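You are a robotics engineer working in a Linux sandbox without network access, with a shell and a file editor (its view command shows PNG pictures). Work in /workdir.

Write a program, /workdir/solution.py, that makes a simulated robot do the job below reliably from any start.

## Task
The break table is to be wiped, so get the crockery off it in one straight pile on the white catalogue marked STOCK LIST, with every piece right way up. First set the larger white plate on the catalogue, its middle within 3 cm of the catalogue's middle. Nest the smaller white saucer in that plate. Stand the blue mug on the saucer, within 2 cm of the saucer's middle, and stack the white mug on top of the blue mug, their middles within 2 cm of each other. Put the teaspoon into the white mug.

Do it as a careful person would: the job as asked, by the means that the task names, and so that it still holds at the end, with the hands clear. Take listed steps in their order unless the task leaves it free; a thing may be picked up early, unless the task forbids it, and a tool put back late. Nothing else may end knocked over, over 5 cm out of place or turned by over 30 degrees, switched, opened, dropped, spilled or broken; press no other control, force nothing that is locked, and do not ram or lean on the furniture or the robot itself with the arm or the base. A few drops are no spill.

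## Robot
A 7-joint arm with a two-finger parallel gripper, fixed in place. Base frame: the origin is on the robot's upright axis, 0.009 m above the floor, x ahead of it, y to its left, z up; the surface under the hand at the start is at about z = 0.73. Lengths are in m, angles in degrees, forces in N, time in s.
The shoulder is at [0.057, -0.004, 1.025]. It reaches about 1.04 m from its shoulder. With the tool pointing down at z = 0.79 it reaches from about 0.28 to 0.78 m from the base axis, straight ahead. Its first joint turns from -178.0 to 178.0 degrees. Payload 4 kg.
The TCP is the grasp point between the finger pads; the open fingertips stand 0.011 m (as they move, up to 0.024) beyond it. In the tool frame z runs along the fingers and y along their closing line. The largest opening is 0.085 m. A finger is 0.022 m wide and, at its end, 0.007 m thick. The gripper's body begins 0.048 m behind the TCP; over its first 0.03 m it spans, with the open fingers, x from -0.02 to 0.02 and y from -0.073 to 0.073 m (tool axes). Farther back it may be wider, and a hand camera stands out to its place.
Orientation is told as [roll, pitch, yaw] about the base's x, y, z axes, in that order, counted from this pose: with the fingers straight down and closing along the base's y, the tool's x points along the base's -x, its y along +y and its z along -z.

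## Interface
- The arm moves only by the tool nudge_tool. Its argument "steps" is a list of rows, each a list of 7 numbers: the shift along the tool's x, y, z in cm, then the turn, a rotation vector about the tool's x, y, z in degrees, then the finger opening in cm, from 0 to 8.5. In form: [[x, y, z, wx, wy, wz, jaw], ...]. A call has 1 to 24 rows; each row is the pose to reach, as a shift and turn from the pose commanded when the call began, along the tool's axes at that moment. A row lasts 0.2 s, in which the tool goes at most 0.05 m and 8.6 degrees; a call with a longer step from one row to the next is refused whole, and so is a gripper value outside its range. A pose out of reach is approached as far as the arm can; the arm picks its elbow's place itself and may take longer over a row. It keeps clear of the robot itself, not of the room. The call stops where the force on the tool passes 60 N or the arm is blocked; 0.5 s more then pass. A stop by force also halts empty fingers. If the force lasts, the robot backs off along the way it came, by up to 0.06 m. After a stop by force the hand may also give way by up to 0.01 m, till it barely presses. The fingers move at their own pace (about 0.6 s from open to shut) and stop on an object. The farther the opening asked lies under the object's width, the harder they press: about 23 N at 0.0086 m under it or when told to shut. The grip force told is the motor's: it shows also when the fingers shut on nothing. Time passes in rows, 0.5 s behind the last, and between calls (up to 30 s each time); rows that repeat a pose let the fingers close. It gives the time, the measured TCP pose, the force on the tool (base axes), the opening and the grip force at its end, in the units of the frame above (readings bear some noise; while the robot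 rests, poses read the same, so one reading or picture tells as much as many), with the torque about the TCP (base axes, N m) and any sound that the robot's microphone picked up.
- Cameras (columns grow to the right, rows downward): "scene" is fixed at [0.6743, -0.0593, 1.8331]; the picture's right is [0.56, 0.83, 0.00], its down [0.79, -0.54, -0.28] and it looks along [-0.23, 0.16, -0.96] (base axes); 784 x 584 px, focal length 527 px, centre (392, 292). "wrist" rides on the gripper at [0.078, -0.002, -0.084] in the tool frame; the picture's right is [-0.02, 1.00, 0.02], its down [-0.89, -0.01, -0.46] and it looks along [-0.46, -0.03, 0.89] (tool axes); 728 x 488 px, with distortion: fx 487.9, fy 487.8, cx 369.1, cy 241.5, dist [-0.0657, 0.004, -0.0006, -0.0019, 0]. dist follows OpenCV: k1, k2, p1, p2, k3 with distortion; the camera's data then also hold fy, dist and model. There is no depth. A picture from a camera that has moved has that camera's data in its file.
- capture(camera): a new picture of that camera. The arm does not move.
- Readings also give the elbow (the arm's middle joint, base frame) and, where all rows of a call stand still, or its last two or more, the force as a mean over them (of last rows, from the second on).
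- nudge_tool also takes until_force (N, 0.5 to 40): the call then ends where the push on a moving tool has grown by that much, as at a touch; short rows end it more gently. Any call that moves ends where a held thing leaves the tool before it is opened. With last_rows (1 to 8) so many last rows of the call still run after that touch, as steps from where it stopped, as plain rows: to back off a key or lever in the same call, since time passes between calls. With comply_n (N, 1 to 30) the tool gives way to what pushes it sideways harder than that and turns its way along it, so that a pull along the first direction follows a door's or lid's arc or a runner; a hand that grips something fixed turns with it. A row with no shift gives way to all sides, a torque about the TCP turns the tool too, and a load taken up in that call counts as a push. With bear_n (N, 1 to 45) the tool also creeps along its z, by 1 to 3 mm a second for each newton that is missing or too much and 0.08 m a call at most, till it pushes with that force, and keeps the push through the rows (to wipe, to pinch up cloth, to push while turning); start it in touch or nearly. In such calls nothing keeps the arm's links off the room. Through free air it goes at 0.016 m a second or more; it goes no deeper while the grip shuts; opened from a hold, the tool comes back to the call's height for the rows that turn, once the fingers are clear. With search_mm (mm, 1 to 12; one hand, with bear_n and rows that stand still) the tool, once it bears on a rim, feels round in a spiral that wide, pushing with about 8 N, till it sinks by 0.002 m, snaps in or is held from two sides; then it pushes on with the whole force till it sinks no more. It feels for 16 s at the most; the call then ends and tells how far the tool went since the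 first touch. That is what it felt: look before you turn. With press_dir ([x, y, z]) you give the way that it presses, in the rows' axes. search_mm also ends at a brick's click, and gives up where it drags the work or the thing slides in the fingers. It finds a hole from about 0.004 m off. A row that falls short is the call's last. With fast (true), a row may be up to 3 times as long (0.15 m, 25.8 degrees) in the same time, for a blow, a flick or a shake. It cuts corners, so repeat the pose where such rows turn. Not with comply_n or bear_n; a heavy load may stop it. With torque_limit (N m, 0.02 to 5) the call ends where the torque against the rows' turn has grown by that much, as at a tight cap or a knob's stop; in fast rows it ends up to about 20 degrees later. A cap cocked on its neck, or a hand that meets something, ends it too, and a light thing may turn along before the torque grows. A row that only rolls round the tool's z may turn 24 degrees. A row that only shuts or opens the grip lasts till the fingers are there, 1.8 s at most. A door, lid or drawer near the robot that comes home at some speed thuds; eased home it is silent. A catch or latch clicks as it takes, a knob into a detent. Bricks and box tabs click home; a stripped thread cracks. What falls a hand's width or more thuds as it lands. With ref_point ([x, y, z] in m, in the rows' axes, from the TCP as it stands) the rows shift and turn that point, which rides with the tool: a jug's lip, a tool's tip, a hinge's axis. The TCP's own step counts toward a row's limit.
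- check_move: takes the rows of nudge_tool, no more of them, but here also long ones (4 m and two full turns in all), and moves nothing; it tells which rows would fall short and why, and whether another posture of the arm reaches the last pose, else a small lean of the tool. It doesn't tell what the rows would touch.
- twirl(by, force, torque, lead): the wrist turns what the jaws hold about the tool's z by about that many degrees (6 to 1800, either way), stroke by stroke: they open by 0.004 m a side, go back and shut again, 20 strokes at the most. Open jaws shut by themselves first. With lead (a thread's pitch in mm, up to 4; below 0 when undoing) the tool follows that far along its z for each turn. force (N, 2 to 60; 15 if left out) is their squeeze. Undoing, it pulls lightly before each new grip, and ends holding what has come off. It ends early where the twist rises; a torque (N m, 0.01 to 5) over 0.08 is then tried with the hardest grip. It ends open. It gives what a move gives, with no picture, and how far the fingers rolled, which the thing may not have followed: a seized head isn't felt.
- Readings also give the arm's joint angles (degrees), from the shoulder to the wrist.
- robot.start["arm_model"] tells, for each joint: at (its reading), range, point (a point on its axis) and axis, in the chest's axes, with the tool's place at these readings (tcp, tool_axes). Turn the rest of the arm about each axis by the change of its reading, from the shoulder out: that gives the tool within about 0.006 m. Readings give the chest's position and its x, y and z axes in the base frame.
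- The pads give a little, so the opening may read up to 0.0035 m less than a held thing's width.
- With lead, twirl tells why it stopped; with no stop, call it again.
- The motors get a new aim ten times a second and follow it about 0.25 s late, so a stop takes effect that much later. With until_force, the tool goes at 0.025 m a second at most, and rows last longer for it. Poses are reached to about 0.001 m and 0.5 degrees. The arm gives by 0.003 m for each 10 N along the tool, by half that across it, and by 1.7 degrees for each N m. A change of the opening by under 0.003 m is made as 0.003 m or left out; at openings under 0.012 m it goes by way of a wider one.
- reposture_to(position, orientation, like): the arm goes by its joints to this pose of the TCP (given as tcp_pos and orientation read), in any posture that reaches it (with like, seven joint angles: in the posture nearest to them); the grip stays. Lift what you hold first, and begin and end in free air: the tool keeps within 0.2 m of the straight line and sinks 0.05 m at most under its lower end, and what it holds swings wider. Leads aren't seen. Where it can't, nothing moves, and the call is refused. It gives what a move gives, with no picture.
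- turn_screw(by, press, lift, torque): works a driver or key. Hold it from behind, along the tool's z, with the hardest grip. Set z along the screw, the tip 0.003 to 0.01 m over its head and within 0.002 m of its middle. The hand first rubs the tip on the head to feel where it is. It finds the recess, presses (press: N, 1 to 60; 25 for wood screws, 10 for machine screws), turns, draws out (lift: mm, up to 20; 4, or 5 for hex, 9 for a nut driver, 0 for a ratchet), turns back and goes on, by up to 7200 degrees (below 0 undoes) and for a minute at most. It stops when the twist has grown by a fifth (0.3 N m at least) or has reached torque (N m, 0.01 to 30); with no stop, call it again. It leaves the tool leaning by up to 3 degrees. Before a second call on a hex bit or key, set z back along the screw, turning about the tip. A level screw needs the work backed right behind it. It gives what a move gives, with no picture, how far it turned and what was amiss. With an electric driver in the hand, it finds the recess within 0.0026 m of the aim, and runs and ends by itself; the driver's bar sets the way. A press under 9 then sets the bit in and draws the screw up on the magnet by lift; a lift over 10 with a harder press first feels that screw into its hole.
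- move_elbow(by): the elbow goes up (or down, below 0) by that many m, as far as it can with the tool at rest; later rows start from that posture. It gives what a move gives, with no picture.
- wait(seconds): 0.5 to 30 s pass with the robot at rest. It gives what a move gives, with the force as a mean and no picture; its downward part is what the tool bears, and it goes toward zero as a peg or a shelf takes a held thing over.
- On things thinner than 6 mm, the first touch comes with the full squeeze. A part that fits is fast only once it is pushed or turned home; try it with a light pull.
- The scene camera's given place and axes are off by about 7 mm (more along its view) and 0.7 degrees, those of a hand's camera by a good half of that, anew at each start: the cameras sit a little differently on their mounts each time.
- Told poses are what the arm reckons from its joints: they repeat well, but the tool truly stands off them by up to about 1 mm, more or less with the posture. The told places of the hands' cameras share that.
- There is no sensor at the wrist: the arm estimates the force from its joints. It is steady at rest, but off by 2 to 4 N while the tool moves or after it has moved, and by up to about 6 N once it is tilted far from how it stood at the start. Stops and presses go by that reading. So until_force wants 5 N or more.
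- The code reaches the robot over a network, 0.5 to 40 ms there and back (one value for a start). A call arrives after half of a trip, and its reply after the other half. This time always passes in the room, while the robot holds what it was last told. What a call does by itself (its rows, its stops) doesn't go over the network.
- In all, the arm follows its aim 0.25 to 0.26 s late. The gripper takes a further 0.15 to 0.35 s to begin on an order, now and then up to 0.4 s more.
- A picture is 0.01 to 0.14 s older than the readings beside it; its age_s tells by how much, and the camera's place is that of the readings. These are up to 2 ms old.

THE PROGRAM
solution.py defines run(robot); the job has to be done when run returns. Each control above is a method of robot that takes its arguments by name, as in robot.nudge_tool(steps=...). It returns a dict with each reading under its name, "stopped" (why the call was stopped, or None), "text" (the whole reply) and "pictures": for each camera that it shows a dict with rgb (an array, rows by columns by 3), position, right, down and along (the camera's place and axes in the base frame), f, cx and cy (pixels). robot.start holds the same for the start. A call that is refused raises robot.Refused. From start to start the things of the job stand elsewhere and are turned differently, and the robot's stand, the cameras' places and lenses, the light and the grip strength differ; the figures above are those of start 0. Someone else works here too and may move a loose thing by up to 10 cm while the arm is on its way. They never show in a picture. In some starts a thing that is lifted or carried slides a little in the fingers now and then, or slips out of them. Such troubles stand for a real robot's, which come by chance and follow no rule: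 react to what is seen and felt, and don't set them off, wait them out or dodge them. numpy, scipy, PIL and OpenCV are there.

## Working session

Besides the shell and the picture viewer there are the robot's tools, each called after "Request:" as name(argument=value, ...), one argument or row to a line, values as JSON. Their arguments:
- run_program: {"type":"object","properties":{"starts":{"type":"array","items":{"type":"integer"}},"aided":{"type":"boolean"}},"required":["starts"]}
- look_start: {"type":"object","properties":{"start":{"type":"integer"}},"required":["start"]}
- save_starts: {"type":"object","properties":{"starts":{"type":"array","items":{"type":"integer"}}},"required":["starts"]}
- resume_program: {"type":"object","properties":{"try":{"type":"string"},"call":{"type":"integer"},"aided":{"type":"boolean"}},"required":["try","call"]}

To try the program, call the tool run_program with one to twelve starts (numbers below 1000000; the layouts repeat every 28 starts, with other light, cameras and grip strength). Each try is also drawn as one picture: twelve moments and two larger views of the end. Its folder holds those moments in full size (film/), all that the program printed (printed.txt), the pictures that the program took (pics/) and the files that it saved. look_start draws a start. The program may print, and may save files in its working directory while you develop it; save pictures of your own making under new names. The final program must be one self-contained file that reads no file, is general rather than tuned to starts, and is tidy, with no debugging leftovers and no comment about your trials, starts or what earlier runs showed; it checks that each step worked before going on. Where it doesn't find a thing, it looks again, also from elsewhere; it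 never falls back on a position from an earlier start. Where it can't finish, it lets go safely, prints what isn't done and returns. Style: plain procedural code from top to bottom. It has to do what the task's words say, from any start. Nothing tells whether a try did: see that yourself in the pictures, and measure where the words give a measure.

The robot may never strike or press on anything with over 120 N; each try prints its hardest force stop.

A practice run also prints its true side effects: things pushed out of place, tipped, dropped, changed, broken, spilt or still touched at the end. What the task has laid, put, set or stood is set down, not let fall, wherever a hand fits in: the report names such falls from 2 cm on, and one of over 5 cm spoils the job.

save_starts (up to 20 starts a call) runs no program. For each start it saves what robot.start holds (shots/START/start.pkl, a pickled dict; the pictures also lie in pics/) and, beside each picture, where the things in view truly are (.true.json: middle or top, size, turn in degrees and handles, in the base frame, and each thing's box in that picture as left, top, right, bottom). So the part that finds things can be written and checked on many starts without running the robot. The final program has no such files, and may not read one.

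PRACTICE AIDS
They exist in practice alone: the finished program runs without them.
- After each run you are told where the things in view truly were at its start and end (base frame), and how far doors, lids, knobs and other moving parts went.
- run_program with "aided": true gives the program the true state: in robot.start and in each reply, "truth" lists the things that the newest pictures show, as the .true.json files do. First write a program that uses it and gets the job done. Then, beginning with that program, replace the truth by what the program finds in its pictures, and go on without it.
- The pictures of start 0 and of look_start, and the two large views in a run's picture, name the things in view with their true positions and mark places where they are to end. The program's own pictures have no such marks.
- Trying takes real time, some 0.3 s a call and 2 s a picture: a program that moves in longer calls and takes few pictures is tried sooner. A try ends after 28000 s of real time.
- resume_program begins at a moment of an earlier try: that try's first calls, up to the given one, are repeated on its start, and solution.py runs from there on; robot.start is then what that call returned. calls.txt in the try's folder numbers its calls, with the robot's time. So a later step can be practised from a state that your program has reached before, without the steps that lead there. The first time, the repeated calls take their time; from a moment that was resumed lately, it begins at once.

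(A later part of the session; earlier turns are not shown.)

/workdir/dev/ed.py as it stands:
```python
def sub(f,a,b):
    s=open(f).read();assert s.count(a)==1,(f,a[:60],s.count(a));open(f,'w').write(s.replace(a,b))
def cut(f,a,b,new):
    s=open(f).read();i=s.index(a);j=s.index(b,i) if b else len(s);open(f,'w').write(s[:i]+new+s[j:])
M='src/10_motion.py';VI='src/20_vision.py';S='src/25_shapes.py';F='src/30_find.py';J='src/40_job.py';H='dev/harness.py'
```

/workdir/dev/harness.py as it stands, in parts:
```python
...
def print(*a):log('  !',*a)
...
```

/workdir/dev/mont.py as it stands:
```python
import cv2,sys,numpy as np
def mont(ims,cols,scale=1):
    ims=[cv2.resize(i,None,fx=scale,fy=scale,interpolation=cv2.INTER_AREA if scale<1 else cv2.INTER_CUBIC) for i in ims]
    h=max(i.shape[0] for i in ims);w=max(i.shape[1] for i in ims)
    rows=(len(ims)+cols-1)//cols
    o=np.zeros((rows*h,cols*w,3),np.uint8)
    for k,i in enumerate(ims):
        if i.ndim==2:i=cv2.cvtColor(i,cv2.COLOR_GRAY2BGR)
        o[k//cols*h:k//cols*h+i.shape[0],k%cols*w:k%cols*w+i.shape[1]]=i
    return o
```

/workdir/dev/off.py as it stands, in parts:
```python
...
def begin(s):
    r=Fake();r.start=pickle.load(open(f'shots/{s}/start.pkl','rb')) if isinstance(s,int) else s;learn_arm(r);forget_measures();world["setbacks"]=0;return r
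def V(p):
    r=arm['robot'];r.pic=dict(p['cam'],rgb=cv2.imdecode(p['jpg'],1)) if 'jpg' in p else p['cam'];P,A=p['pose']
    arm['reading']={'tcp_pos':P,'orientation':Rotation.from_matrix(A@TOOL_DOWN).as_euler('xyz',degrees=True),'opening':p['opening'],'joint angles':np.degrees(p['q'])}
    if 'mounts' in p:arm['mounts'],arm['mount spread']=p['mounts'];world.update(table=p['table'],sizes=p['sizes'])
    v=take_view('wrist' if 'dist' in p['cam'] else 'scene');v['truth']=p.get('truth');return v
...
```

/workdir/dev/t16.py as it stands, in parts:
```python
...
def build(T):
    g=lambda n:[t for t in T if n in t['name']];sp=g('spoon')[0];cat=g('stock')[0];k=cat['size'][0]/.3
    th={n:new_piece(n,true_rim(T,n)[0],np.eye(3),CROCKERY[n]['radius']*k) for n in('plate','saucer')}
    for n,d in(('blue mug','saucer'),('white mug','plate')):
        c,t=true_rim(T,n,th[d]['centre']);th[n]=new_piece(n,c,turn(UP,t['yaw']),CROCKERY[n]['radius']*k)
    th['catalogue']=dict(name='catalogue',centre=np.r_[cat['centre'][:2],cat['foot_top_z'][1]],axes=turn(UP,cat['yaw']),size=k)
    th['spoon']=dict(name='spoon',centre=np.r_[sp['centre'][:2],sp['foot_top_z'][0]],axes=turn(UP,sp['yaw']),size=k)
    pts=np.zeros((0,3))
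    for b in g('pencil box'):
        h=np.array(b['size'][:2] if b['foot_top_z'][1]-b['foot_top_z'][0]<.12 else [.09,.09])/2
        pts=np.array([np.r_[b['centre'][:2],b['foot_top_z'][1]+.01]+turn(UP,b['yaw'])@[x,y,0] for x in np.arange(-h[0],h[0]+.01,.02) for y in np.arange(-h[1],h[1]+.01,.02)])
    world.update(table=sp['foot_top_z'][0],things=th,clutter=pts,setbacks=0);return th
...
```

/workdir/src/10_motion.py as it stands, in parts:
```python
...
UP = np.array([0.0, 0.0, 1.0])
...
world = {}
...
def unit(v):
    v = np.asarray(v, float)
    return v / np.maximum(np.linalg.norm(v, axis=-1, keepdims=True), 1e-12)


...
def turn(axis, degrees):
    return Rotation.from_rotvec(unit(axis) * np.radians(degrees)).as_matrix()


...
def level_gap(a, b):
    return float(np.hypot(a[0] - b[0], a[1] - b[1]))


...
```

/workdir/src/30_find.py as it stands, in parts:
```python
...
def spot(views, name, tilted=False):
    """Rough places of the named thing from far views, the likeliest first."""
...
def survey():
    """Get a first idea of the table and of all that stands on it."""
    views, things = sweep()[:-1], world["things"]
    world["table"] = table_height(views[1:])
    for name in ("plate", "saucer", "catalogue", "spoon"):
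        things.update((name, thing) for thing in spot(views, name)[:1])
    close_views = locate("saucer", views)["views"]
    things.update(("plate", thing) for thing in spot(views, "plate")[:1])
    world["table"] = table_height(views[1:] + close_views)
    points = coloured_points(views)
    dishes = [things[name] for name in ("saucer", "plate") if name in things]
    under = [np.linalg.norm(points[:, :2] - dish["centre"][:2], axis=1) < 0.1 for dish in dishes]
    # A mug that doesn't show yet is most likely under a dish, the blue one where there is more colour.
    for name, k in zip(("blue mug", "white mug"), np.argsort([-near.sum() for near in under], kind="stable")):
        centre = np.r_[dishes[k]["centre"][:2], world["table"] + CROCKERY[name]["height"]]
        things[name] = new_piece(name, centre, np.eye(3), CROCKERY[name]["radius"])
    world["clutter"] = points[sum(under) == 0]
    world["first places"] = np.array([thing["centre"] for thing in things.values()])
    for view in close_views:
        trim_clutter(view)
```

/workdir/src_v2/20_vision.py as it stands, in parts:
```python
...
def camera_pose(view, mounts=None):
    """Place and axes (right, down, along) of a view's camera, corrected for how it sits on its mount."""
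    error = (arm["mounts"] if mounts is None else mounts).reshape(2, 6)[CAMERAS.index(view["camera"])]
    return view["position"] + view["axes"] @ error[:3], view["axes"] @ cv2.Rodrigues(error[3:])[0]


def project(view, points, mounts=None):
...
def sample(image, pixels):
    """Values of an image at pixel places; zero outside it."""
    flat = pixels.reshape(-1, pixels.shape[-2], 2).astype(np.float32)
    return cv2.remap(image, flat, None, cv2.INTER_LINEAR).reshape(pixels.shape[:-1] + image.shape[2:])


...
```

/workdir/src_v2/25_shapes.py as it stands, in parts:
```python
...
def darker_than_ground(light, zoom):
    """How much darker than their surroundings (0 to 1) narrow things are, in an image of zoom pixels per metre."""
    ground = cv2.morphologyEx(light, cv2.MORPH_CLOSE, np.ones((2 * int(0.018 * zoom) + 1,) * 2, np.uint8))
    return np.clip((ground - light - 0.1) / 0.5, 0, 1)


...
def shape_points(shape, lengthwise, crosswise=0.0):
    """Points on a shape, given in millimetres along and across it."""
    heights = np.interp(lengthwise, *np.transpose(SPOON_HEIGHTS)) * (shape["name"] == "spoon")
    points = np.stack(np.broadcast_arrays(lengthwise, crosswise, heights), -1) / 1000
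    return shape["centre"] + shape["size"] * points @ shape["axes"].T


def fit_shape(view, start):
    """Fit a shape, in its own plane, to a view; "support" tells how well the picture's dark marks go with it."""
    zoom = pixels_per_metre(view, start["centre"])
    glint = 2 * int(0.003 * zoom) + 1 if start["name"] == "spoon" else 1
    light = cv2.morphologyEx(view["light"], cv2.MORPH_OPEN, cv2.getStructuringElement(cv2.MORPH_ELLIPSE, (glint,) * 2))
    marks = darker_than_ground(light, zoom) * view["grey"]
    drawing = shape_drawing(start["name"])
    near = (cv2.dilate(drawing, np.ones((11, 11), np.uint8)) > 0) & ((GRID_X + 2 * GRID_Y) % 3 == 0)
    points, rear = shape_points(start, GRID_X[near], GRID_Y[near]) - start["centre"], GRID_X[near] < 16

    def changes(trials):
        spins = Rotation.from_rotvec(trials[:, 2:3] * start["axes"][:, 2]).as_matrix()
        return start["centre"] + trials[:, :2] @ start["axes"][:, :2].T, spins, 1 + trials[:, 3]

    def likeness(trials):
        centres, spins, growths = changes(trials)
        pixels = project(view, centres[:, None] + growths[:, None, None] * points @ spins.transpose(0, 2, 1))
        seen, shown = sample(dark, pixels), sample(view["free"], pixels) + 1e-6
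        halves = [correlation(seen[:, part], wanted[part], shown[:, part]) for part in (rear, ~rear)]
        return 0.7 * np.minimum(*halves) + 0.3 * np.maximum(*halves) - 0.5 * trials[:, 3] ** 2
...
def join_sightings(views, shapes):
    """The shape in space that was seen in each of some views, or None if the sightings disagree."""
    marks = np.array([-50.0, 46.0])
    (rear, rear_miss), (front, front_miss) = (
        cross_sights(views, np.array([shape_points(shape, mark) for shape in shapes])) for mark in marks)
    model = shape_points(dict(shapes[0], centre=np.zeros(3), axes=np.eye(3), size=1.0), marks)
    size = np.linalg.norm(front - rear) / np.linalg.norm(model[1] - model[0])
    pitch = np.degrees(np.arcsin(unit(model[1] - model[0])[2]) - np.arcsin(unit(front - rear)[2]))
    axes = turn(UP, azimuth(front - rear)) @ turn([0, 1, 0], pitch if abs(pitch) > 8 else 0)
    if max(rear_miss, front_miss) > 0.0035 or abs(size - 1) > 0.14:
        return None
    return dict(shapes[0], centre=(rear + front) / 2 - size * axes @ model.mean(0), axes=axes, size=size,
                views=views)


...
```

```bash
cd /workdir; cp -r src src_v3; grep -v "send" runs/019_start54/log.txt | sed -n '/spoon/p' | cut -c1-220; echo; grep -n -B8 -A8 "met something" runs/019_start57/log.txt | cut -c1-220
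```

```text
  26.9 spot spoon ['spoon [0.535, 0.789, 0.744] err [ -41.5 1099.7    4.1] tilt 0.0/0 yaw 7 sup [0.78] su 0.0 size 0.905'] 3
 369.0 measure 41 FAILED spoon [0.553, 0.817, 0.779] err [ -23.2 1128.4   38.6] tilt 0.0/0 yaw -168 sup [0.71] su 0.0 size 0.820
 397.0 measure 43 FAILED spoon [0.531, 0.706, 0.745] err [ -44.8 1017.3    5.5] tilt 0.0/0 yaw -160 sup [0.68] su 0.0 size 0.911
 409.4 measure 43 FAILED spoon [0.349, 0.774, 0.779] err [-227.2 1085.3   38.6] tilt 0.0/0 yaw 16 sup [0.65] su 0.0 size 0.968
 409.4 inspect FAILED spoon [0.53 0.79 0.74] 45
 435.4 spot spoon ['spoon [0.58, -0.31, 0.74] err [ 4.3  1.1 -0. ] tilt 0.0/0 yaw 1 sup [0.89] su 0.0 size 1.007'] 3
 482.2 measure 54 spoon [0.574, -0.31, 0.751] err [-2.4  1.2 11.4] tilt 0.0/0 yaw 1 sup [0.84] su 0.0 size 0.941
 499.8   ! Setback with the spoon: the spoon is no longer where it was
 527.8 measure 57 spoon [0.573, -0.31, 0.752] err [-2.5  1.5 12.3] tilt 0.0/0 yaw 1 sup [0.84] su 0.0 size 0.940
 546.0   ! Setback with the spoon: the spoon is no longer where it was
 570.6 measure 60 spoon [0.575, -0.31, 0.74] err [-0.9  1.5  0.1] tilt 0.0/0 yaw 0 sup [0.84] su 0.0 size 1.007
 608.7   ~ carry teaspoon world [-6. 12.  0.] hand [  8.   3. 110.] yaw -114.0 -114.0 tilt 2 18
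 608.7   ! Setback with the spoon: the spoon slipped out of the fingers
 635.0 measure 65 spoon [0.568, -0.297, 0.739] err [-0.1  0.9  2.9] tilt 0.0/18 yaw -2 sup [0.85] su 0.0 size 1.007
 685.2   ~ put_spoon teaspoon world [ 3.  1. -2.] hand [-1.  0.  4.] yaw -147.0 -148.0 tilt 70 66

49- 199.5     reposture [28. 27. -2. 61.  1. 67. -0.] None
50- 204.0 measure 25 saucer [0.664, 0.346, 0.828] err [ 0.4 -0.4  0. ] tilt 1.0/0 yaw 128 sup [1. 1.] su 1.7 size 1.008
51- 209.6 measure 27 blue mug [0.411, 0.581, 0.835] err [2.5 0.  1. ] tilt 1.8/0 yaw 2 sup [1. 1.] su 1.4 size 1.010
52- 209.6 route 705 0.01 [59. 38.  4. 79.  1. 37. -5.]
53- 213.3     send take_piece [0.4379, 0.5563, 0.936] F [0.9, -1.5, 0.4] o 0.0295 0.0  
54- 215.1     send take_piece [0.4378, 0.5564, 0.888] F [0.8, -1.1, 0.8] o 0.0295 0.1  
55- 217.7   ~ take_piece mug0 world [  7. -61.   1.] hand [-25.  42. -52.] yaw -84.0 -85.0 tilt 0 1
56- 217.7     send take_piece [0.4385, 0.5562, 0.8519] F [1.0, 0.8, 1.9] o 0.0299 0.3 stopped in row 7: the force on the tool changed by as much as was aske 
57: 217.7   ! Setback with the blue mug: the fingers met something on their way to the blue mug
58- 220.6     send let_go [0.4375, 0.5554, 0.9374] F [0.7, -0.8, 0.7] o 0.0295 0.0  
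59- 233.1     reposture [ 23.   6. -11. 109. 119. -37. -96.] None
60- 235.6 measure 30 blue mug [0.419, 0.519, 0.836] err [ 0.5 -0.9  1.4] tilt 0.4/0 yaw 1 sup [1. 1.] su 0.8 size 1.009
61- 235.6 route 860 0.0 [ 65.  33.   6.  88.   2.  34. -10.]
62- 239.4     send take_piece [0.3941, 0.4194, 1.13] F [0.5, -0.5, 0.8] o 0.0299 0.0  
63- 247.5     reposture [63. 26.  4. 63.  2. 66. -9.] None
64- 249.6     send take_piece [0.3872, 0.5395, 0.9358] F [0.4, 0.4, 1.0] o 0.0299 0.0  
65- 251.3     send take_piece [0.388, 0.5399, 0.8858] F [-0.1, 0.1, 1.3] o 0.0299 0.1  
```

```bash
cd /workdir && cat dev/pp.py dev/off.py dev/t13.py; python3 dev/pp.py 2 0.7 019_start54:41,43,0,54
```

```text
# pp.py cols scale run:n,n run:n ...
import sys,pickle,cv2;sys.path.insert(0,'dev')
from mont import mont
ims=[]
for a in sys.argv[3:]:
    r,ns=a.split(':');P=pickle.load(open(f'runs/{r}/p.pkl','rb'))
    for n in ns.split(','):
        im=cv2.resize(cv2.imdecode(P[int(n)]['jpg'],1)[:,:,::-1],(728,488));cv2.putText(im,f'{r[9:]}:{n}',(5,25),0,.9,(0,255,0),2);ims.append(im)
cv2.imwrite('pics/m.png',mont(ims,int(sys.argv[1]),float(sys.argv[2])))
import sys,pickle,glob,time,json;sys.path.insert(0,'dev')
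from mont import mont
for f in sorted(glob.glob('src/*.py')):exec(compile(open(f).read(),f,'exec'))
np.set_printoptions(precision=2,suppress=True,linewidth=200)
class Fake:
    def capture(s,camera):return {'pictures':{camera:s.pic}}
def begin(s):
    r=Fake();r.start=pickle.load(open(f'shots/{s}/start.pkl','rb')) if isinstance(s,int) else s;learn_arm(r);forget_measures();world["setbacks"]=0;return r
def V(p):
    r=arm['robot'];r.pic=dict(p['cam'],rgb=cv2.imdecode(p['jpg'],1)) if 'jpg' in p else p['cam'];P,A=p['pose']
    arm['reading']={'tcp_pos':P,'orientation':Rotation.from_matrix(A@TOOL_DOWN).as_euler('xyz',degrees=True),'opening':p['opening'],'joint angles':np.degrees(p['q'])}
    if 'mounts' in p:arm['mounts'],arm['mount spread']=p['mounts'];world.update(table=p['table'],sizes=p['sizes'])
    v=take_view('wrist' if 'dist' in p['cam'] else 'scene');v['truth']=p.get('truth');return v
def true_rim(T,name,near=None):
    L=[t for t in T if name.split()[-1] in t['name']]
    if near is not None:L.sort(key=lambda t:np.linalg.norm(np.array(t['centre'])+UP*t['size'][2]/2-near))
    t=L[0];c=np.array(t['centre'])+UP*t['size'][2]/2
    if 'mug' in name:c=c-heading(t['yaw'])*t['size'][0]*.1545
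    return c,t
def draw(v,p,col=(0,0,255)):
    im=v['rgb'][:,:,::-1].copy()
    for x,y in project(v,rim_points(p,np.arange(0,360.,6))):cv2.circle(im,(int(round(x)),int(round(y))),1,col,-1)
    return im
exec(open('dev/off.py').read())
for d in sorted(glob.glob('runs/01[26]_*'))[int(sys.argv[1])::2]:
    begin(int(d.split('start')[1]));P=pickle.load(open(d+'/p.pkl','rb'));vs=[V(p) for p in P[:7]];world['things']={};world['table']=P[8]['table'];o=[];t=time.time()
    for name in('plate','saucer'):
        r=spot(vs,name);c,_=true_rim(vs[-1]['truth'],name);o.append((name,len(r),((r[0]['centre']-c)*1e3).round().tolist(),[round(float(x['support'][0]),2) for x in r]))
    print(d[5:],o,round(time.time()-t))
```

View /workdir/pics/m.png

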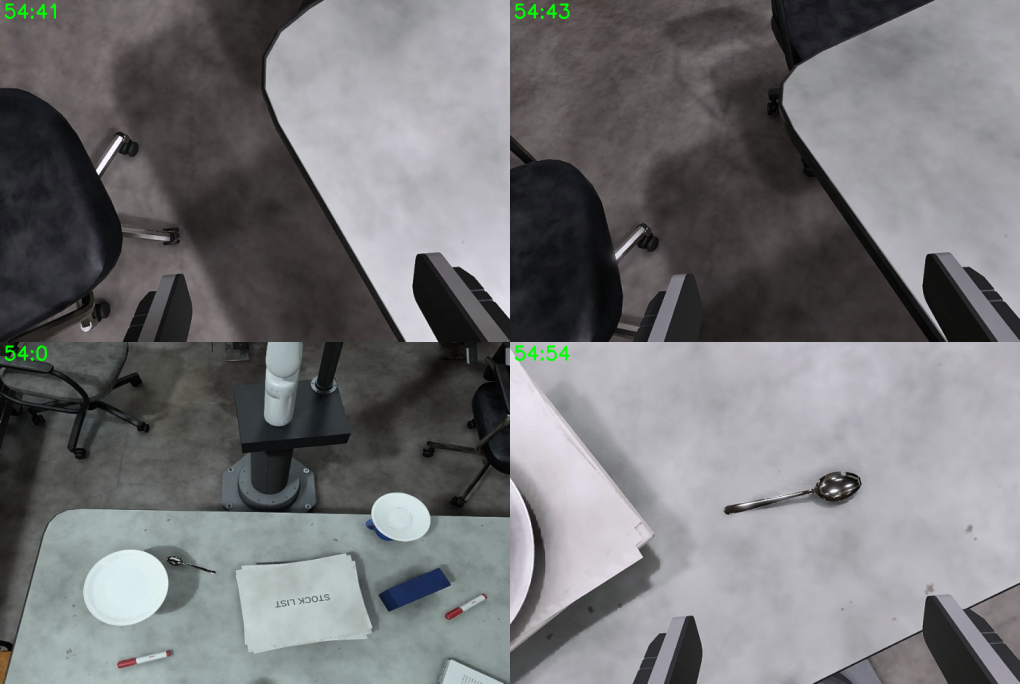

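```bash
cd /workdir && nproc && cat > dev/t17.py <<'E'
exec(open('dev/off.py').read())
out=[]
_fs=find_shapes
def find_shapes(view,name,*a):
    r=_fs(view,name,*a)
    for s in r:
        px=project(view,shape_points(s,np.linspace(-75,75,16)[:,None],np.array([-22,22.])))
        L=sample(view['light'],px)[sample(view['free'],px)>.99]
        if not len(L):continue
        b=np.percentile(view['light'],80)
        out.append((level_gap(s['centre'],C)<.04,s['support'][0],np.percentile(L,25)-b,np.median(L)-b,np.percentile(L,90)-np.percentile(L,10),s['size'],view['camera']=='scene'))
    return r
for d in sorted(glob.glob('runs/01[689]_*'))[int(sys.argv[1])::2]:
    begin(int(d.split('start')[1])%28);P=pickle.load(open(d+'/p.pkl','rb'));vs=[V(p) for p in P[:7]];world['things']={};world['table']=P[8]['table'];t=time.time()
    C=[x for x in P[8]['truth'] if 'spoon' in x['name']][0]['centre']
    r=spot(vs,'spoon');print(d[5:],[(round(level_gap(x['centre'],C),3),round(float(x['support'][0]),2)) for x in r],round(time.time()-t))
np.save(f'/tmp/t17_{sys.argv[1]}.npy',np.array(out))
E
(python3 dev/t17.py 0 > /tmp/a0 2>&1 &  python3 dev/t17.py 1 > /tmp/a1 2>&1; wait); cat /tmp/a0 /tmp/a1; python3 -c "
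import numpy as np
np.set_printoptions(precision=2,suppress=True)
a=np.r_[np.load('/tmp/t17_0.npy'),np.load('/tmp/t17_1.npy')]
for t in (1,0):
  print(t,(a[:,0]==t).sum());print(np.percentile(a[a[:,0]==t,1:],[0,5,25,50,75,95,100],axis=0))
"
```

```text
2
016_start14 [(0.004, 0.94), (0.766, 0.71), (0.415, 0.67)] 13
016_start17 [(0.021, 0.89)] 13
016_start20 [(0.025, 0.82), (0.911, 0.72), (0.693, 0.7)] 13
016_start23 [(0.009, 0.88), (0.37, 0.67), (0.289, 0.66)] 14
016_start26 [(0.884, 0.74), (0.983, 0.7), (1.101, 0.69)] 13
016_start3 [(0.005, 0.93), (0.716, 0.73), (0.919, 0.72)] 14
018_start40 [(0.005, 0.83), (0.39, 0.69), (0.452, 0.68)] 14
018_start42 [(0.011, 0.94), (0.42, 0.64), (0.696, 0.64)] 14
018_start44 [(0.995, 0.74), (1.088, 0.7), (0.235, 0.66)] 14
018_start46 [(0.641, 0.71), (0.456, 0.7), (0.011, 0.67)] 14
018_start48 [(0.007, 0.94), (0.421, 0.65), (0.504, 0.64)] 13
018_start50 [(0.009, 0.96), (0.504, 0.79), (0.545, 0.71)] 13
019_start52 [(0.004, 0.86), (0.842, 0.79), (0.625, 0.72)] 13
019_start54 [(1.101, 0.78), (0.884, 0.73), (0.829, 0.71)] 13
019_start56 [(0.026, 0.79), (0.278, 0.67), (0.907, 0.67)] 13
019_start58 [(0.003, 0.88), (0.855, 0.67), (1.072, 0.67)] 13
019_start60 [(0.012, 0.87), (0.214, 0.64), (0.679, 0.64)] 13
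019_start62 [(0.006, 0.94), (0.602, 0.73), (0.395, 0.63)] 13
016_start15 [(0.01, 0.93), (0.565, 0.75), (0.356, 0.73)] 13
016_start19 [(0.023, 0.89), (0.826, 0.72), (0.737, 0.71)] 13
016_start21 [(0.012, 0.95)] 14
016_start24 [(0.019, 0.9), (0.729, 0.74), (0.64, 0.71)] 14
016_start27 [(0.002, 0.78), (0.371, 0.66), (0.447, 0.64)] 14
016_start5 [(0.006, 0.82), (0.579, 0.71), (0.689, 0.68)] 14
018_start41 [(0.005, 0.92), (0.548, 0.74), (0.543, 0.73)] 14
018_start43 [(0.018, 0.93), (0.385, 0.73), (0.591, 0.72)] 14
018_start45 [(0.019, 0.91), (0.824, 0.71), (0.084, 0.66)] 14
018_start47 [(0.015, 0.79), (0.838, 0.7), (0.363, 0.67)] 14
018_start49 [(0.013, 0.84), (0.739, 0.68)] 13
018_start51 [(0.007, 0.94), (0.372, 0.66), (0.283, 0.66)] 13
019_start53 [(0.921, 0.75), (0.005, 0.68), (0.697, 0.68)] 13
019_start55 [(0.002, 0.78), (0.717, 0.7), (0.792, 0.65)] 14
019_start57 [(0.024, 0.91), (0.761, 0.7), (0.211, 0.64)] 13
019_start59 [(0.019, 0.91), (0.904, 0.76), (0.696, 0.72)] 14
019_start61 [(0.011, 0.9), (0.689, 0.73), (0.599, 0.72)] 13
019_start72 [(0.981, 0.74), (1.074, 0.71), (1.033, 0.68)] 13
1 69
[[ 0.62 -1.18 -0.34  0.04  0.84  0.  ]
 [ 0.65 -0.62 -0.2   0.06  0.89  0.  ]
 [ 0.78 -0.28 -0.09  0.09  0.96  0.  ]
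 [ 0.85 -0.11 -0.06  0.16  1.    0.  ]
 [ 0.9  -0.06 -0.03  0.35  1.03  1.  ]
 [ 0.94 -0.03 -0.    0.8   1.07  1.  ]
 [ 0.96 -0.02  0.01  1.49  1.08  1.  ]]
0 169
[[ 0.62 -1.57 -0.91  0.13  0.67  0.  ]
 [ 0.62 -0.92 -0.71  0.24  0.78  0.  ]
 [ 0.64 -0.78 -0.43  0.48  0.91  0.  ]
 [ 0.65 -0.63 -0.2   0.77  0.98  0.  ]
 [ 0.7  -0.2  -0.04  0.98  1.06  0.  ]
 [ 0.74 -0.06  0.08  1.19  1.19  1.  ]
 [ 0.79 -0.    0.27  1.34  1.24  1.  ]]
```

```bash
cd /workdir && python3 - <<'E'
exec(open('dev/ed.py').read())
sub(F,'''    for name in ("plate", "saucer", "catalogue", "spoon"):
        things.update((name, thing) for thing in spot(views, name)[:1])
''','''    for name in ("plate", "saucer", "catalogue"):
        things.update((name, thing) for thing in spot(views, name)[:1])
    # The spoon may be hidden as yet, so only a clear sighting counts.
    things.update(("spoon", thing) for thing in spot(views, "spoon")[:1] if thing["support"][0] > 0.81)
''')
sub(S,'''    return dict(shapes[0], centre=(rear + front) / 2 - size * axes @ model.mean(0), axes=axes, size=size,
                views=views)
''','''    centre, eye = (rear + front) / 2 - size * axes @ model.mean(0), camera_pose(views[0])[0]
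    on_table = abs(pitch) <= 8 and abs(centre[2] - world["table"]) < 0.02
    farther = (eye[2] - world["table"]) / (eye[2] - centre[2]) if on_table else 1.0
    return dict(shapes[0], centre=eye + (centre - eye) * farther, axes=axes, size=size * farther, views=views)
''')
E
grep -h "measure.* spoon" runs/01[689]_*/log.txt | grep -v FAILED | sed 's/.*err/err/' | cut -c1-100 | awk '{print}' | head -60; grep -h "measure.* catalogue" runs/01[689]_*/log.txt | sed 's/.*err/err/' | cut -c1-100
```

```text
err [-0.6  1.5 -3.3] tilt 0.0/0 yaw -1 sup [0.92] su 0.0 size 1.007
err [ 0.1 -0.  -3.6] tilt 0.0/0 yaw 0 sup [0.97] su 0.0 size 1.046
err [-2.   0.9 -3.1] tilt 0.0/0 yaw -0 sup [0.84] su 0.0 size 1.043
err [-1.5 -1.4 -0.5] tilt 0.0/0 yaw -0 sup [0.88] su 0.0 size 0.991
err [-0.6  1.2 -1.1] tilt 0.0/0 yaw 1 sup [0.95] su 0.0 size 1.012
err [-0.4 -0.1 -0.6] tilt 0.0/0 yaw -0 sup [0.86] su 0.0 size 0.993
err [ 0.8  1.1 -3.3] tilt 0.0/0 yaw 1 sup [0.87] su 0.0 size 0.980
err [ 0.2  1.  -3.8] tilt 0.0/0 yaw 0 sup [0.87] su 0.0 size 1.020
err [-2.1  2.4 -0.7] tilt 0.0/0 yaw -0 sup [0.75] su 0.0 size 1.010
err [-0.1  2.1 -2.5] tilt 0.0/0 yaw -0 sup [0.87] su 0.0 size 1.036
err [-1.2  1.6 -2.9] tilt 0.0/5 yaw -0 sup [0.84] su 0.0 size 1.056
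err [-2.7  1.8  5.3] tilt 14.0/176 yaw 0 sup [0.79] su 0.0 size 1.004
err [-0.7  0.4 -0.7] tilt 0.0/0 yaw -0 sup [0.89] su 0.0 size 0.982
err [-0.2  0.3 -3.3] tilt 0.0/0 yaw -0 sup [0.93] su 0.0 size 1.030
err [-1.2  1.6 -4.4] tilt 0.0/0 yaw -0 sup [0.88] su 0.0 size 1.063
err [-0.3  1.   0. ] tilt 0.0/0 yaw -0 sup [0.83] su 0.0 size 1.010
err [-0.8  1.9 -6.2] tilt 0.0/0 yaw 1 sup [0.91] su 0.0 size 1.020
err [-1.3  1.2 -3.7] tilt 0.0/0 yaw 0 sup [0.98] su 0.0 size 1.041
err [0.4 1.4 1.1] tilt 0.0/0 yaw 0 sup [0.73] su 0.0 size 1.044
err [0.8 1.2 0.5] tilt 0.0/0 yaw 0 sup [0.66] su 0.0 size 1.048
err [0.9 1.3 1. ] tilt 0.0/0 yaw 0 sup [0.7] su 0.0 size 1.043
err [0.9 1.2 0.5] tilt 0.0/0 yaw 0 sup [0.65] su 0.0 size 1.050
err [0.6 0.5 0. ] tilt 0.0/0 yaw 0 sup [0.7] su 0.0 size 1.034
err [-4.3  0.5  9.4] tilt 0.0/0 yaw 3 sup [0.7] su 0.0 size 0.967
err [-1.4  0.2 -2.9] tilt 0.0/0 yaw 0 sup [0.82] su 0.0 size 1.024
err [-1.3  0.3 -3.4] tilt 0.0/0 yaw 0 sup [0.89] su 0.0 size 1.018
err [-0.8  4.5 -4.1] tilt 0.0/0 yaw 1 sup [0.79] su 0.0 size 0.998
err [-1.5  2.4  0.6] tilt 0.0/0 yaw 1 sup [0.91] su 0.0 size 0.995
err [-1.   0.4  1.1] tilt 0.0/0 yaw -1 sup [0.86] su 0.0 size 0.977
err [ 1.   3.7 -3.4] tilt 0.0/0 yaw 1 sup [0.96] su 0.0 size 1.008
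err [-0.3  1.2 -7.5] tilt 0.0/0 yaw 0 sup [0.84] su 0.0 size 1.010
err [-0.4  1.3 -4.8] tilt 0.0/0 yaw 0 sup [0.86] su 0.0 size 1.015
err [ 0.3  2.1 -4.4] tilt 0.0/0 yaw 0 sup [0.88] su 0.0 size 1.047
err [-2.4  1.2 11.4] tilt 0.0/0 yaw 1 sup [0.84] su 0.0 size 0.941
err [-2.5  1.5 12.3] tilt 0.0/0 yaw 1 sup [0.84] su 0.0 size 0.940
err [-0.9  1.5  0.1] tilt 0.0/0 yaw 0 sup [0.84] su 0.0 size 1.007
err [-0.1  0.9  2.9] tilt 0.0/18 yaw -2 sup [0.85] su 0.0 size 1.007
err [-0.7  0.7  1.1] tilt 0.0/0 yaw 0 sup [0.9] su 0.0 size 1.034
err [-1.2  0.5  1.1] tilt 0.0/0 yaw 1 sup [0.9] su 0.0 size 1.034
err [-0.3  1.3 -1.7] tilt 0.0/0 yaw 0 sup [0.81] su 0.0 size 1.007
err [0.6 0.5 3.3] tilt 0.0/18 yaw -0 sup [0.92] su 0.0 size 1.003
err [-0.4 -0.2  1.3] tilt 0.0/0 yaw 0 sup [0.86] su 0.0 size 1.011
err [-1.9  0.6 -1.2] tilt 0.0/0 yaw 0 sup [0.91] su 0.0 size 1.061
err [-0.9  1.7 -3.4] tilt 0.0/0 yaw -1 sup [0.91] su 0.0 size 1.000
err [ 1.3  1.8 -3.7] tilt 0.0/0 yaw -0 sup [0.66] su 0.0 size 1.051
err [ 1.   0.4 -5. ] tilt 0.0/0 yaw -0 sup [0.95] su 0.0 size 1.038
err [ 0.6  1.6 -4.6] tilt 0.0/0 yaw 0 sup [0.93] su 0.0 size 1.039
err [-2.8  3.6  1. ] tilt 0.0/0 yaw -0 sup [0.66] su 0.0 size 1.049
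err [3.6 1.9 2.9] tilt 0.0/0 yaw 0 sup [0.95] su 0.0 size 0.985
err [2.2 0.  1.8] tilt 0.0/0 yaw 0 sup [0.97] su 0.0 size 1.027
err [0.5 0.  2.5] tilt 0.0/0 yaw 0 sup [0.96] su 0.0 size 1.023
err [ 1.6 -1.2  1.6] tilt 0.0/0 yaw -0 sup [0.96] su 0.0 size 0.979
err [-0.6  0.2  0.8] tilt 0.0/0 yaw -0 sup [0.96] su 0.0 size 1.011
err [3.3 0.6 3.4] tilt 0.0/0 yaw -0 sup [0.97] su 0.0 size 0.973
err [ 0.6  0.7 -0.4] tilt 0.0/0 yaw -0 sup [0.96] su 0.0 size 0.963
err [1.6 0.5 2. ] tilt 0.0/0 yaw -0 sup [0.97] su 0.0 size 1.014
err [1.3 1.2 1.7] tilt 0.0/0 yaw -0 sup [0.96] su 0.0 size 1.011
err [1.2 1.5 1.1] tilt 0.0/0 yaw -0 sup [0.97] su 0.0 size 1.026
err [-0.3  0.1  1.9] tilt 0.0/0 yaw 0 sup [0.97] su 0.0 size 0.991
err [ 1.6 -0.2  1.6] tilt 0.0/0 yaw 0 sup [0.96] su 0.0 size 1.003
err [3.4 1.  1.9] tilt 0.0/0 yaw 1 sup [0.95] su 0.0 size 1.013
err [2.7 1.  1.2] tilt 0.0/0 yaw 0 sup [0.96] su 0.0 size 1.012
err [1.9 1.3 2.8] tilt 0.0/0 yaw 0 sup [0.96] su 0.0 size 1.004
err [-0.  -0.2  3.1] tilt 0.0/0 yaw 0 sup [0.96] su 0.0 size 1.034
err [2.4 0.5 3. ] tilt 0.0/0 yaw 0 sup [0.96] su 0.0 size 1.023
err [-1.  1.  0.] tilt 0.0/0 yaw 0 sup [0.96] su 0.0 size 1.012
err [-1.8  0.8 -2.4] tilt 0.0/0 yaw -1 sup [0.97] su 0.0 size 0.999
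err [ 0.7  3.7 -1.1] tilt 0.0/0 yaw 1 sup [0.97] su 0.0 size 0.985
err [-0.3  0.1  1. ] tilt 0.0/0 yaw -0 sup [0.97] su 0.0 size 1.006
err [3.3 1.6 3. ] tilt 0.0/0 yaw -0 sup [0.96] su 0.0 size 0.982
err [3.7 2.4 3.1] tilt 0.0/0 yaw -0 sup [0.96] su 0.0 size 0.977
err [0.3 1.  1.7] tilt 0.0/0 yaw -0 sup [0.96] su 0.0 size 0.979
err [0.3 0.2 2.1] tilt 0.0/0 yaw -0 sup [0.95] su 0.0 size 1.003
err [1.7 1.2 1.3] tilt 0.0/0 yaw 0 sup [0.97] su 0.0 size 1.026
err [-0.3  0.7  2.3] tilt 0.0/0 yaw -0 sup [0.97] su 0.0 size 1.004
err [-0.5  0.4  0.6] tilt 0.0/0 yaw 0 sup [0.96] su 0.0 size 1.040
err [3.2 1.6 2.4] tilt 0.0/0 yaw -0 sup [0.96] su 0.0 size 0.984
err [0.3 0.1 2.9] tilt 0.0/0 yaw -0 sup [0.96] su 0.0 size 1.015
err [-0.4  0.   0.9] tilt 0.0/0 yaw -0 sup [0.95] su 0.0 size 1.057
err [-1.1  0.3  1.8] tilt 0.0/0 yaw -0 sup [0.96] su 0.0 size 0.990
err [1.2 0.8 2.5] tilt 0.0/0 yaw -0 sup [0.96] su 0.0 size 1.034
err [1.4 0.6 1.6] tilt 0.0/0 yaw 0 sup [0.97] su 0.0 size 1.016
err [ 0.7 -0.3  1.4] tilt 0.0/0 yaw -0 sup [0.96] su 0.0 size 1.038
err [-0.2 -0.4  0.4] tilt 0.0/0 yaw -0 sup [0.96] su 0.0 size 1.044
```

```bash
cd /workdir && grep "measure.* spoon" runs/01[689]_*/log.txt | grep -E "sup \[0\.(6|7)" | cut -c1-170; grep -v send runs/018_start46/log.txt | sed -n '/spoon/p' | cut -c1-170
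```

```text
runs/016_start17/log.txt: 499.2 measure 47 FAILED spoon [0.866, -0.229, 1.071] err [ 173.8 -152.5  154.8] tilt 0.0/65 yaw 19 sup [0.62] su 0.0 size 0.722
runs/016_start17/log.txt: 513.2 measure 49 FAILED spoon [0.87, -0.229, 1.071] err [ 177.9 -151.8  154.8] tilt 0.0/65 yaw 17 sup [0.62] su 0.0 size 0.758
runs/016_start17/log.txt: 601.5 measure 61 FAILED spoon [0.798, 0.179, 1.015] err [106.2 255.7  98.6] tilt 0.0/65 yaw -51 sup [0.63] su 0.0 size 0.915
runs/016_start17/log.txt: 623.8 measure 64 FAILED spoon [0.682, -0.084, 1.025] err [ -9.8  -7.2 109.1] tilt 0.0/65 yaw 22 sup [0.63] su 0.0 size 0.847
runs/016_start17/log.txt: 644.3 measure 66 FAILED spoon [0.691, 0.16, 1.025] err [ -0.8 236.9 109.1] tilt 0.0/65 yaw -52 sup [0.62] su 0.0 size 0.899
runs/016_start26/log.txt: 442.3 measure 51 spoon [0.574, -0.309, 0.739] err [-2.1  2.4 -0.7] tilt 0.0/0 yaw -0 sup [0.75] su 0.0 size 1.010
runs/016_start27/log.txt: 499.7 measure 54 spoon [0.555, -0.241, 0.759] err [-2.7  1.8  5.3] tilt 14.0/176 yaw 0 sup [0.79] su 0.0 size 1.004
runs/018_start44/log.txt: 448.4 measure 54 spoon [0.547, -0.415, 0.763] err [0.4 1.4 1.1] tilt 0.0/0 yaw 0 sup [0.73] su 0.0 size 1.044
runs/018_start44/log.txt: 479.8 measure 56 spoon [0.548, -0.415, 0.763] err [0.8 1.2 0.5] tilt 0.0/0 yaw 0 sup [0.66] su 0.0 size 1.048
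runs/018_start44/log.txt: 508.6 measure 58 spoon [0.548, -0.415, 0.763] err [0.9 1.3 1. ] tilt 0.0/0 yaw 0 sup [0.7] su 0.0 size 1.043
runs/018_start44/log.txt: 538.1 measure 60 spoon [0.548, -0.415, 0.762] err [0.9 1.2 0.5] tilt 0.0/0 yaw 0 sup [0.65] su 0.0 size 1.050
runs/018_start44/log.txt: 560.0 measure 62 spoon [0.548, -0.415, 0.762] err [0.6 0.5 0. ] tilt 0.0/0 yaw 0 sup [0.7] su 0.0 size 1.034
runs/018_start44/log.txt: 583.3 measure 64 FAILED spoon [0.547, -0.414, 0.773] err [ 0.2  1.5 11.3] tilt 0.0/0 yaw -0 sup [0.64] su 0.0 size 1.006
runs/018_start44/log.txt: 602.0 measure 66 spoon [0.543, -0.415, 0.771] err [-4.3  0.5  9.4] tilt 0.0/0 yaw 3 sup [0.7] su 0.0 size 0.967
runs/018_start47/log.txt: 378.8 measure 41 spoon [0.561, -0.162, 0.723] err [-0.8  4.5 -4.1] tilt 0.0/0 yaw 1 sup [0.79] su 0.0 size 0.998
runs/019_start53/log.txt: 344.5 measure 41 FAILED spoon [0.509, 0.839, 0.785] err [-20.2 961.3  22.2] tilt 0.0/0 yaw -75 sup [0.69] su 0.0 size 0.845
runs/019_start53/log.txt: 365.4 measure 43 FAILED spoon [0.501, 0.8, 0.769] err [-27.8 921.6   6. ] tilt 0.0/0 yaw 102 sup [0.67] su 0.0 size 0.901
runs/019_start53/log.txt: 370.1 measure 43 FAILED spoon [0.488, 0.777, 0.801] err [-41.4 898.6  38.5] tilt 0.0/0 yaw 102 sup [0.65] su 0.0 size 0.804
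runs/019_start54/log.txt: 369.0 measure 41 FAILED spoon [0.553, 0.817, 0.779] err [ -23.2 1128.4   38.6] tilt 0.0/0 yaw -168 sup [0.71] su 0.0 size 0.820
runs/019_start54/log.txt: 397.0 measure 43 FAILED spoon [0.531, 0.706, 0.745] err [ -44.8 1017.3    5.5] tilt 0.0/0 yaw -160 sup [0.68] su 0.0 size 0.911
runs/019_start54/log.txt: 409.4 measure 43 FAILED spoon [0.349, 0.774, 0.779] err [-227.2 1085.3   38.6] tilt 0.0/0 yaw 16 sup [0.65] su 0.0 size 0.968
runs/019_start60/log.txt: 332.8 measure 41 spoon [0.537, 0.146, 0.756] err [ 1.3  1.8 -3.7] tilt 0.0/0 yaw -0 sup [0.66] su 0.0 size 1.051
runs/019_start72/log.txt: 378.1 measure 41 FAILED spoon [0.33, 0.663, 0.8] err [-217.  1079.2   38.2] tilt 0.0/0 yaw 88 sup [0.7] su 0.0 size 0.712
runs/019_start72/log.txt: 389.8 measure 41 FAILED spoon [0.316, 0.677, 0.762] err [-230.9 1093.1    0.2] tilt 0.0/0 yaw 88 sup [0.72] su 0.0 size 0.773
runs/019_start72/log.txt: 420.0 measure 44 FAILED spoon [0.473, 0.505, 0.803] err [-74.2 921.1  41.4] tilt 0.0/0 yaw -141 sup [0.62] su 0.0 size 1.066
runs/019_start72/log.txt: 424.7 measure 44 FAILED spoon [0.297, 0.541, 0.772] err [-250.   956.6    9.7] tilt 0.0/0 yaw -91 sup [0.66] su 0.0 size 0.837
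runs/019_start72/log.txt: 493.2 measure 55 spoon [0.544, -0.412, 0.763] err [-2.8  3.6  1. ] tilt 0.0/0 yaw -0 sup [0.66] su 0.0 size 1.049
  25.9 spot spoon ['spoon [0.387, 0.552, 0.743] err [-92.1 635.3  16. ] tilt 0.0/0 yaw 92 sup [0.71] su 0.0 size 1.161'] 3
 438.5 inspect FAILED spoon [0.39 0.55 0.74] 42
 456.3 spot spoon ['spoon [0.478, -0.085, 0.732] err [-0.7 -1.6  5. ] tilt 0.0/0 yaw 1 sup [0.71] su 0.0 size 0.949'] 3
 505.2 measure 51 spoon [0.478, -0.083, 0.724] err [-1.3  0.3 -3.4] tilt 0.0/0 yaw 0 sup [0.89] su 0.0 size 1.018
 558.8   ~ put_spoon teaspoon world [ 2. -5. -3.] hand [-1.  1.  6.] yaw 119.0 118.0 tilt 74 68
```

```bash
cd /workdir && cat > dev/t18.py <<'E'
# collect close wrist views that show the spoon lying on the table
exec(open('dev/off.py').read())
D=[]
for d in sorted(glob.glob('runs/01[12689]_*')):
    try:P=pickle.load(open(d+'/p.pkl','rb'))
    except Exception:continue
    s=int(d.split('start')[1]);begin(s%28)
    for n,p in enumerate(P):
        if n<30 or 'dist' not in p['cam'] or 'mounts' not in p:continue
        T=[x for x in p['truth'] if 'spoon' in x['name']]
        if not T:continue
        t=T[0]
        if abs(t['foot_top_z'][0]-p['table'])>.02:continue
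        r=np.array(t['centre'])-p['cam']['position']
        if np.linalg.norm(r)<.48 and unit(r)@p['cam']['along']>.95:D.append((s,d[5:],n,p,t))
pickle.dump(D,open('/tmp/spoons.pkl','wb'));print(len(D))
E
python3 dev/t18.py; cat > dev/t19.py <<'E'
exec(open('dev/off.py').read())
if len(sys.argv)>1:exec(open(sys.argv[1]).read())
D=pickle.load(open('/tmp/spoons.pkl','rb'));R=[]
for s,d,n,p,t in D:
    begin(s%28);v=V(p)
    st=dict(name='spoon',centre=np.r_[t['centre'][:2],t['foot_top_z'][0]],axes=turn(UP,t['yaw']),size=1.)
    f=fit_shape(v,st)
    px=project(v,shape_points(f,*np.meshgrid(np.arange(-85,85,.5),np.arange(-30,30,.5))))
    im=sample(v['rgb'],px)[...,::-1].copy();cv2.putText(im,f"{d[9:]}:{n} {f['support'][0]:.2f}",(2,14),0,.5,(0,0,255),1)
    R.append((f['support'][0],im))
R.sort(key=lambda r:r[0]);print(np.percentile([r[0] for r in R],[0,2,5,10,25,50,75]))
cv2.imwrite('pics/m.png',mont([r[1] for r in R[:15]+R[len(R)//2:len(R)//2+3]],3,1))
E
python3 dev/t19.py
```

```text
181
[0.63 0.66 0.69 0.73 0.8  0.86 0.91]
```

View /workdir/pics/m.png

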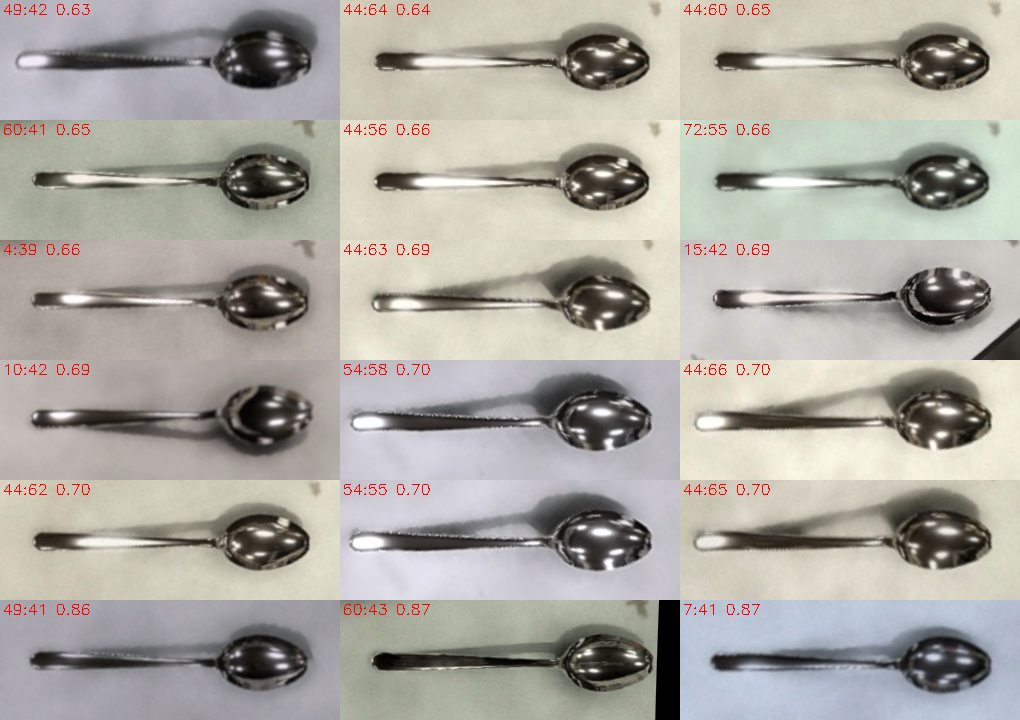

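```bash
cd /workdir && for g in 0.0042 0.005 0.006; do python3 - <<E
s=open('src/25_shapes.py').read().replace('int(0.003 * zoom)','int($g * zoom)');open('/tmp/v.py','w').write(s)
E
echo $g; python3 dev/t19.py /tmp/v.py; done
```

```text
0.0042
[0.65 0.67 0.7  0.71 0.81 0.87 0.92]
0.005
[0.66 0.67 0.7  0.71 0.81 0.87 0.92]
0.006
[0.66 0.67 0.7  0.73 0.81 0.88 0.92]
```

```bash
cd /workdir && for g in "0.04 0.08" "0.06 0.1" "0.03 0.15"; do set -- $g; python3 - <<E
s=open('src/25_shapes.py').read().replace('''    marks = darker_than_ground(light, zoom) * view["grey"]
''','''    marks = darker_than_ground(light, zoom)
    if start["name"]=="spoon":
        ground = cv2.medianBlur(((view["light"]-3.2)*100).astype(np.uint8), 2*int(0.02*zoom)+1)/100+3.2
        marks = np.maximum(marks, np.clip((view["light"]-ground-$1)/$2,0,1)).astype(np.float32)
        marks = cv2.morphologyEx(marks, cv2.MORPH_CLOSE, cv2.getStructuringElement(cv2.MORPH_ELLIPSE, (glint,) * 2))
    marks = marks* view["grey"]
''');open('/tmp/v.py','w').write(s)
E
echo $g; python3 dev/t19.py /tmp/v.py; done
```

```text
0.04 0.08
[0.46 0.55 0.71 0.73 0.8  0.87 0.9 ]
0.06 0.1
[0.49 0.56 0.72 0.73 0.81 0.87 0.91]
0.03 0.15
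[0.46 0.56 0.71 0.73 0.81 0.87 0.91]
```

View /workdir/pics/m.png

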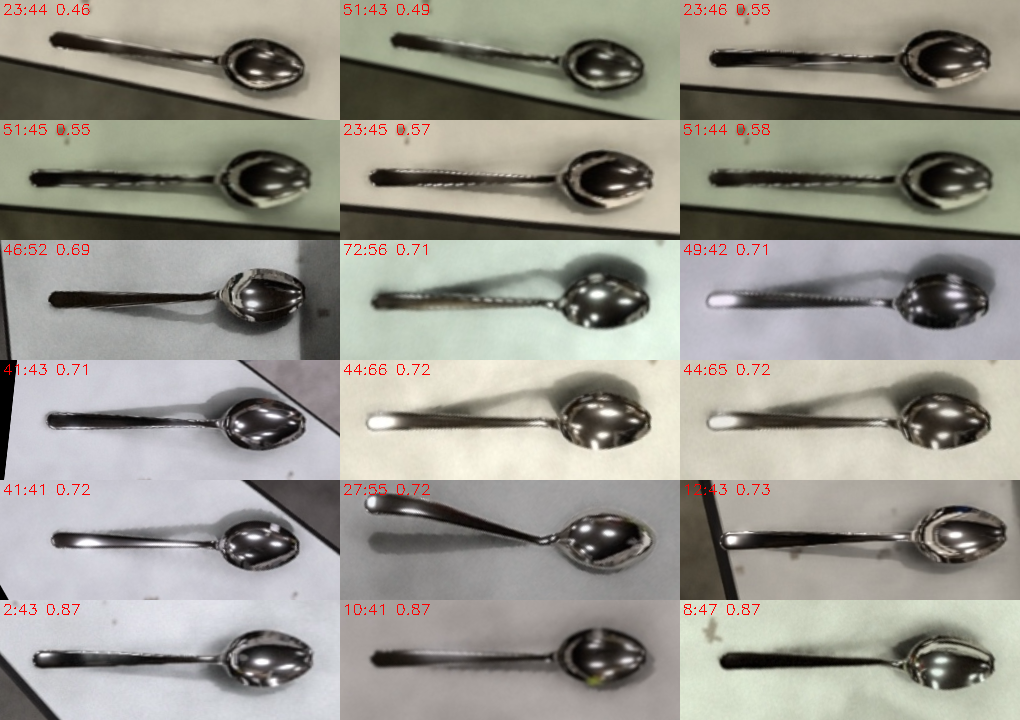

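```bash
cd /workdir && python3 - <<'E'
exec(open('dev/ed.py').read())
sub(S,'int(0.003 * zoom)','int(0.0042 * zoom)')
E
(python3 dev/t17.py 0 > /tmp/b0 2>&1 &  python3 dev/t17.py 1 > /tmp/b1 2>&1; wait); paste <(cat /tmp/a0 /tmp/a1 | cut -c1-27) <(cat /tmp/b0 /tmp/b1| cut -c12-42)
```

```text
016_start14 [(0.004, 0.94),	 [(0.003, 0.94), (0.76, 0.68), 
016_start17 [(0.021, 0.89)]	 [(0.021, 0.9)] 15
016_start20 [(0.025, 0.82),	 [(0.025, 0.83), (0.91, 0.73), 
016_start23 [(0.009, 0.88),	 [(0.009, 0.88), (0.369, 0.67),
016_start26 [(0.884, 0.74),	 [(0.884, 0.74), (0.981, 0.7), 
016_start3 [(0.005, 0.93), 	[(0.005, 0.95), (0.716, 0.73), 
018_start40 [(0.005, 0.83),	 [(0.002, 0.86), (0.382, 0.69),
018_start42 [(0.011, 0.94),	 [(0.011, 0.96), (0.42, 0.64), 
018_start44 [(0.995, 0.74),	 [(0.995, 0.74), (1.088, 0.7), 
018_start46 [(0.641, 0.71),	 [(0.641, 0.71), (0.452, 0.67),
018_start48 [(0.007, 0.94),	 [(0.007, 0.95), (0.421, 0.66),
018_start50 [(0.009, 0.96),	 [(0.009, 0.97), (0.504, 0.82),
019_start52 [(0.004, 0.86),	 [(0.005, 0.87), (0.843, 0.81),
019_start54 [(1.101, 0.78),	 [(1.101, 0.8), (0.829, 0.74), 
019_start56 [(0.026, 0.79),	 [(0.027, 0.81), (0.907, 0.67),
019_start58 [(0.003, 0.88),	 [(0.003, 0.88), (0.52, 0.72), 
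019_start60 [(0.012, 0.87),	 [(0.013, 0.89), (0.214, 0.64),
019_start62 [(0.006, 0.94),	 [(0.006, 0.94), (0.602, 0.74),
016_start15 [(0.01, 0.93), 	 [(0.01, 0.93), (0.566, 0.76), 
016_start19 [(0.023, 0.89),	 [(0.023, 0.91), (0.826, 0.72),
016_start21 [(0.012, 0.95)]	 [(0.012, 0.95)] 14
016_start24 [(0.019, 0.9), 	 [(0.019, 0.92), (0.729, 0.74),
016_start27 [(0.002, 0.78),	 [(0.001, 0.83), (0.889, 0.67),
016_start5 [(0.006, 0.82), 	[(0.005, 0.9), (0.58, 0.71), (0
018_start41 [(0.005, 0.92),	 [(0.005, 0.92), (0.547, 0.78),
018_start43 [(0.018, 0.93),	 [(0.018, 0.93), (0.385, 0.72),
018_start45 [(0.019, 0.91),	 [(0.019, 0.91), (0.824, 0.71),
018_start47 [(0.015, 0.79),	 [(0.015, 0.84), (0.836, 0.7), 
018_start49 [(0.013, 0.84),	 [(0.014, 0.87), (0.739, 0.68),
018_start51 [(0.007, 0.94),	 [(0.007, 0.94), (0.371, 0.67),
019_start53 [(0.921, 0.75),	 [(0.921, 0.75), (0.005, 0.66),
019_start55 [(0.002, 0.78),	 [(0.004, 0.85), (0.717, 0.7), 
019_start57 [(0.024, 0.91),	 [(0.023, 0.93), (0.761, 0.7), 
019_start59 [(0.019, 0.91),	 [(0.019, 0.91), (0.904, 0.77),
019_start61 [(0.011, 0.9), 	 [(0.023, 0.96), (0.689, 0.73),
019_start72 [(0.981, 0.74),	 [(0.981, 0.74), (1.074, 0.72),
```

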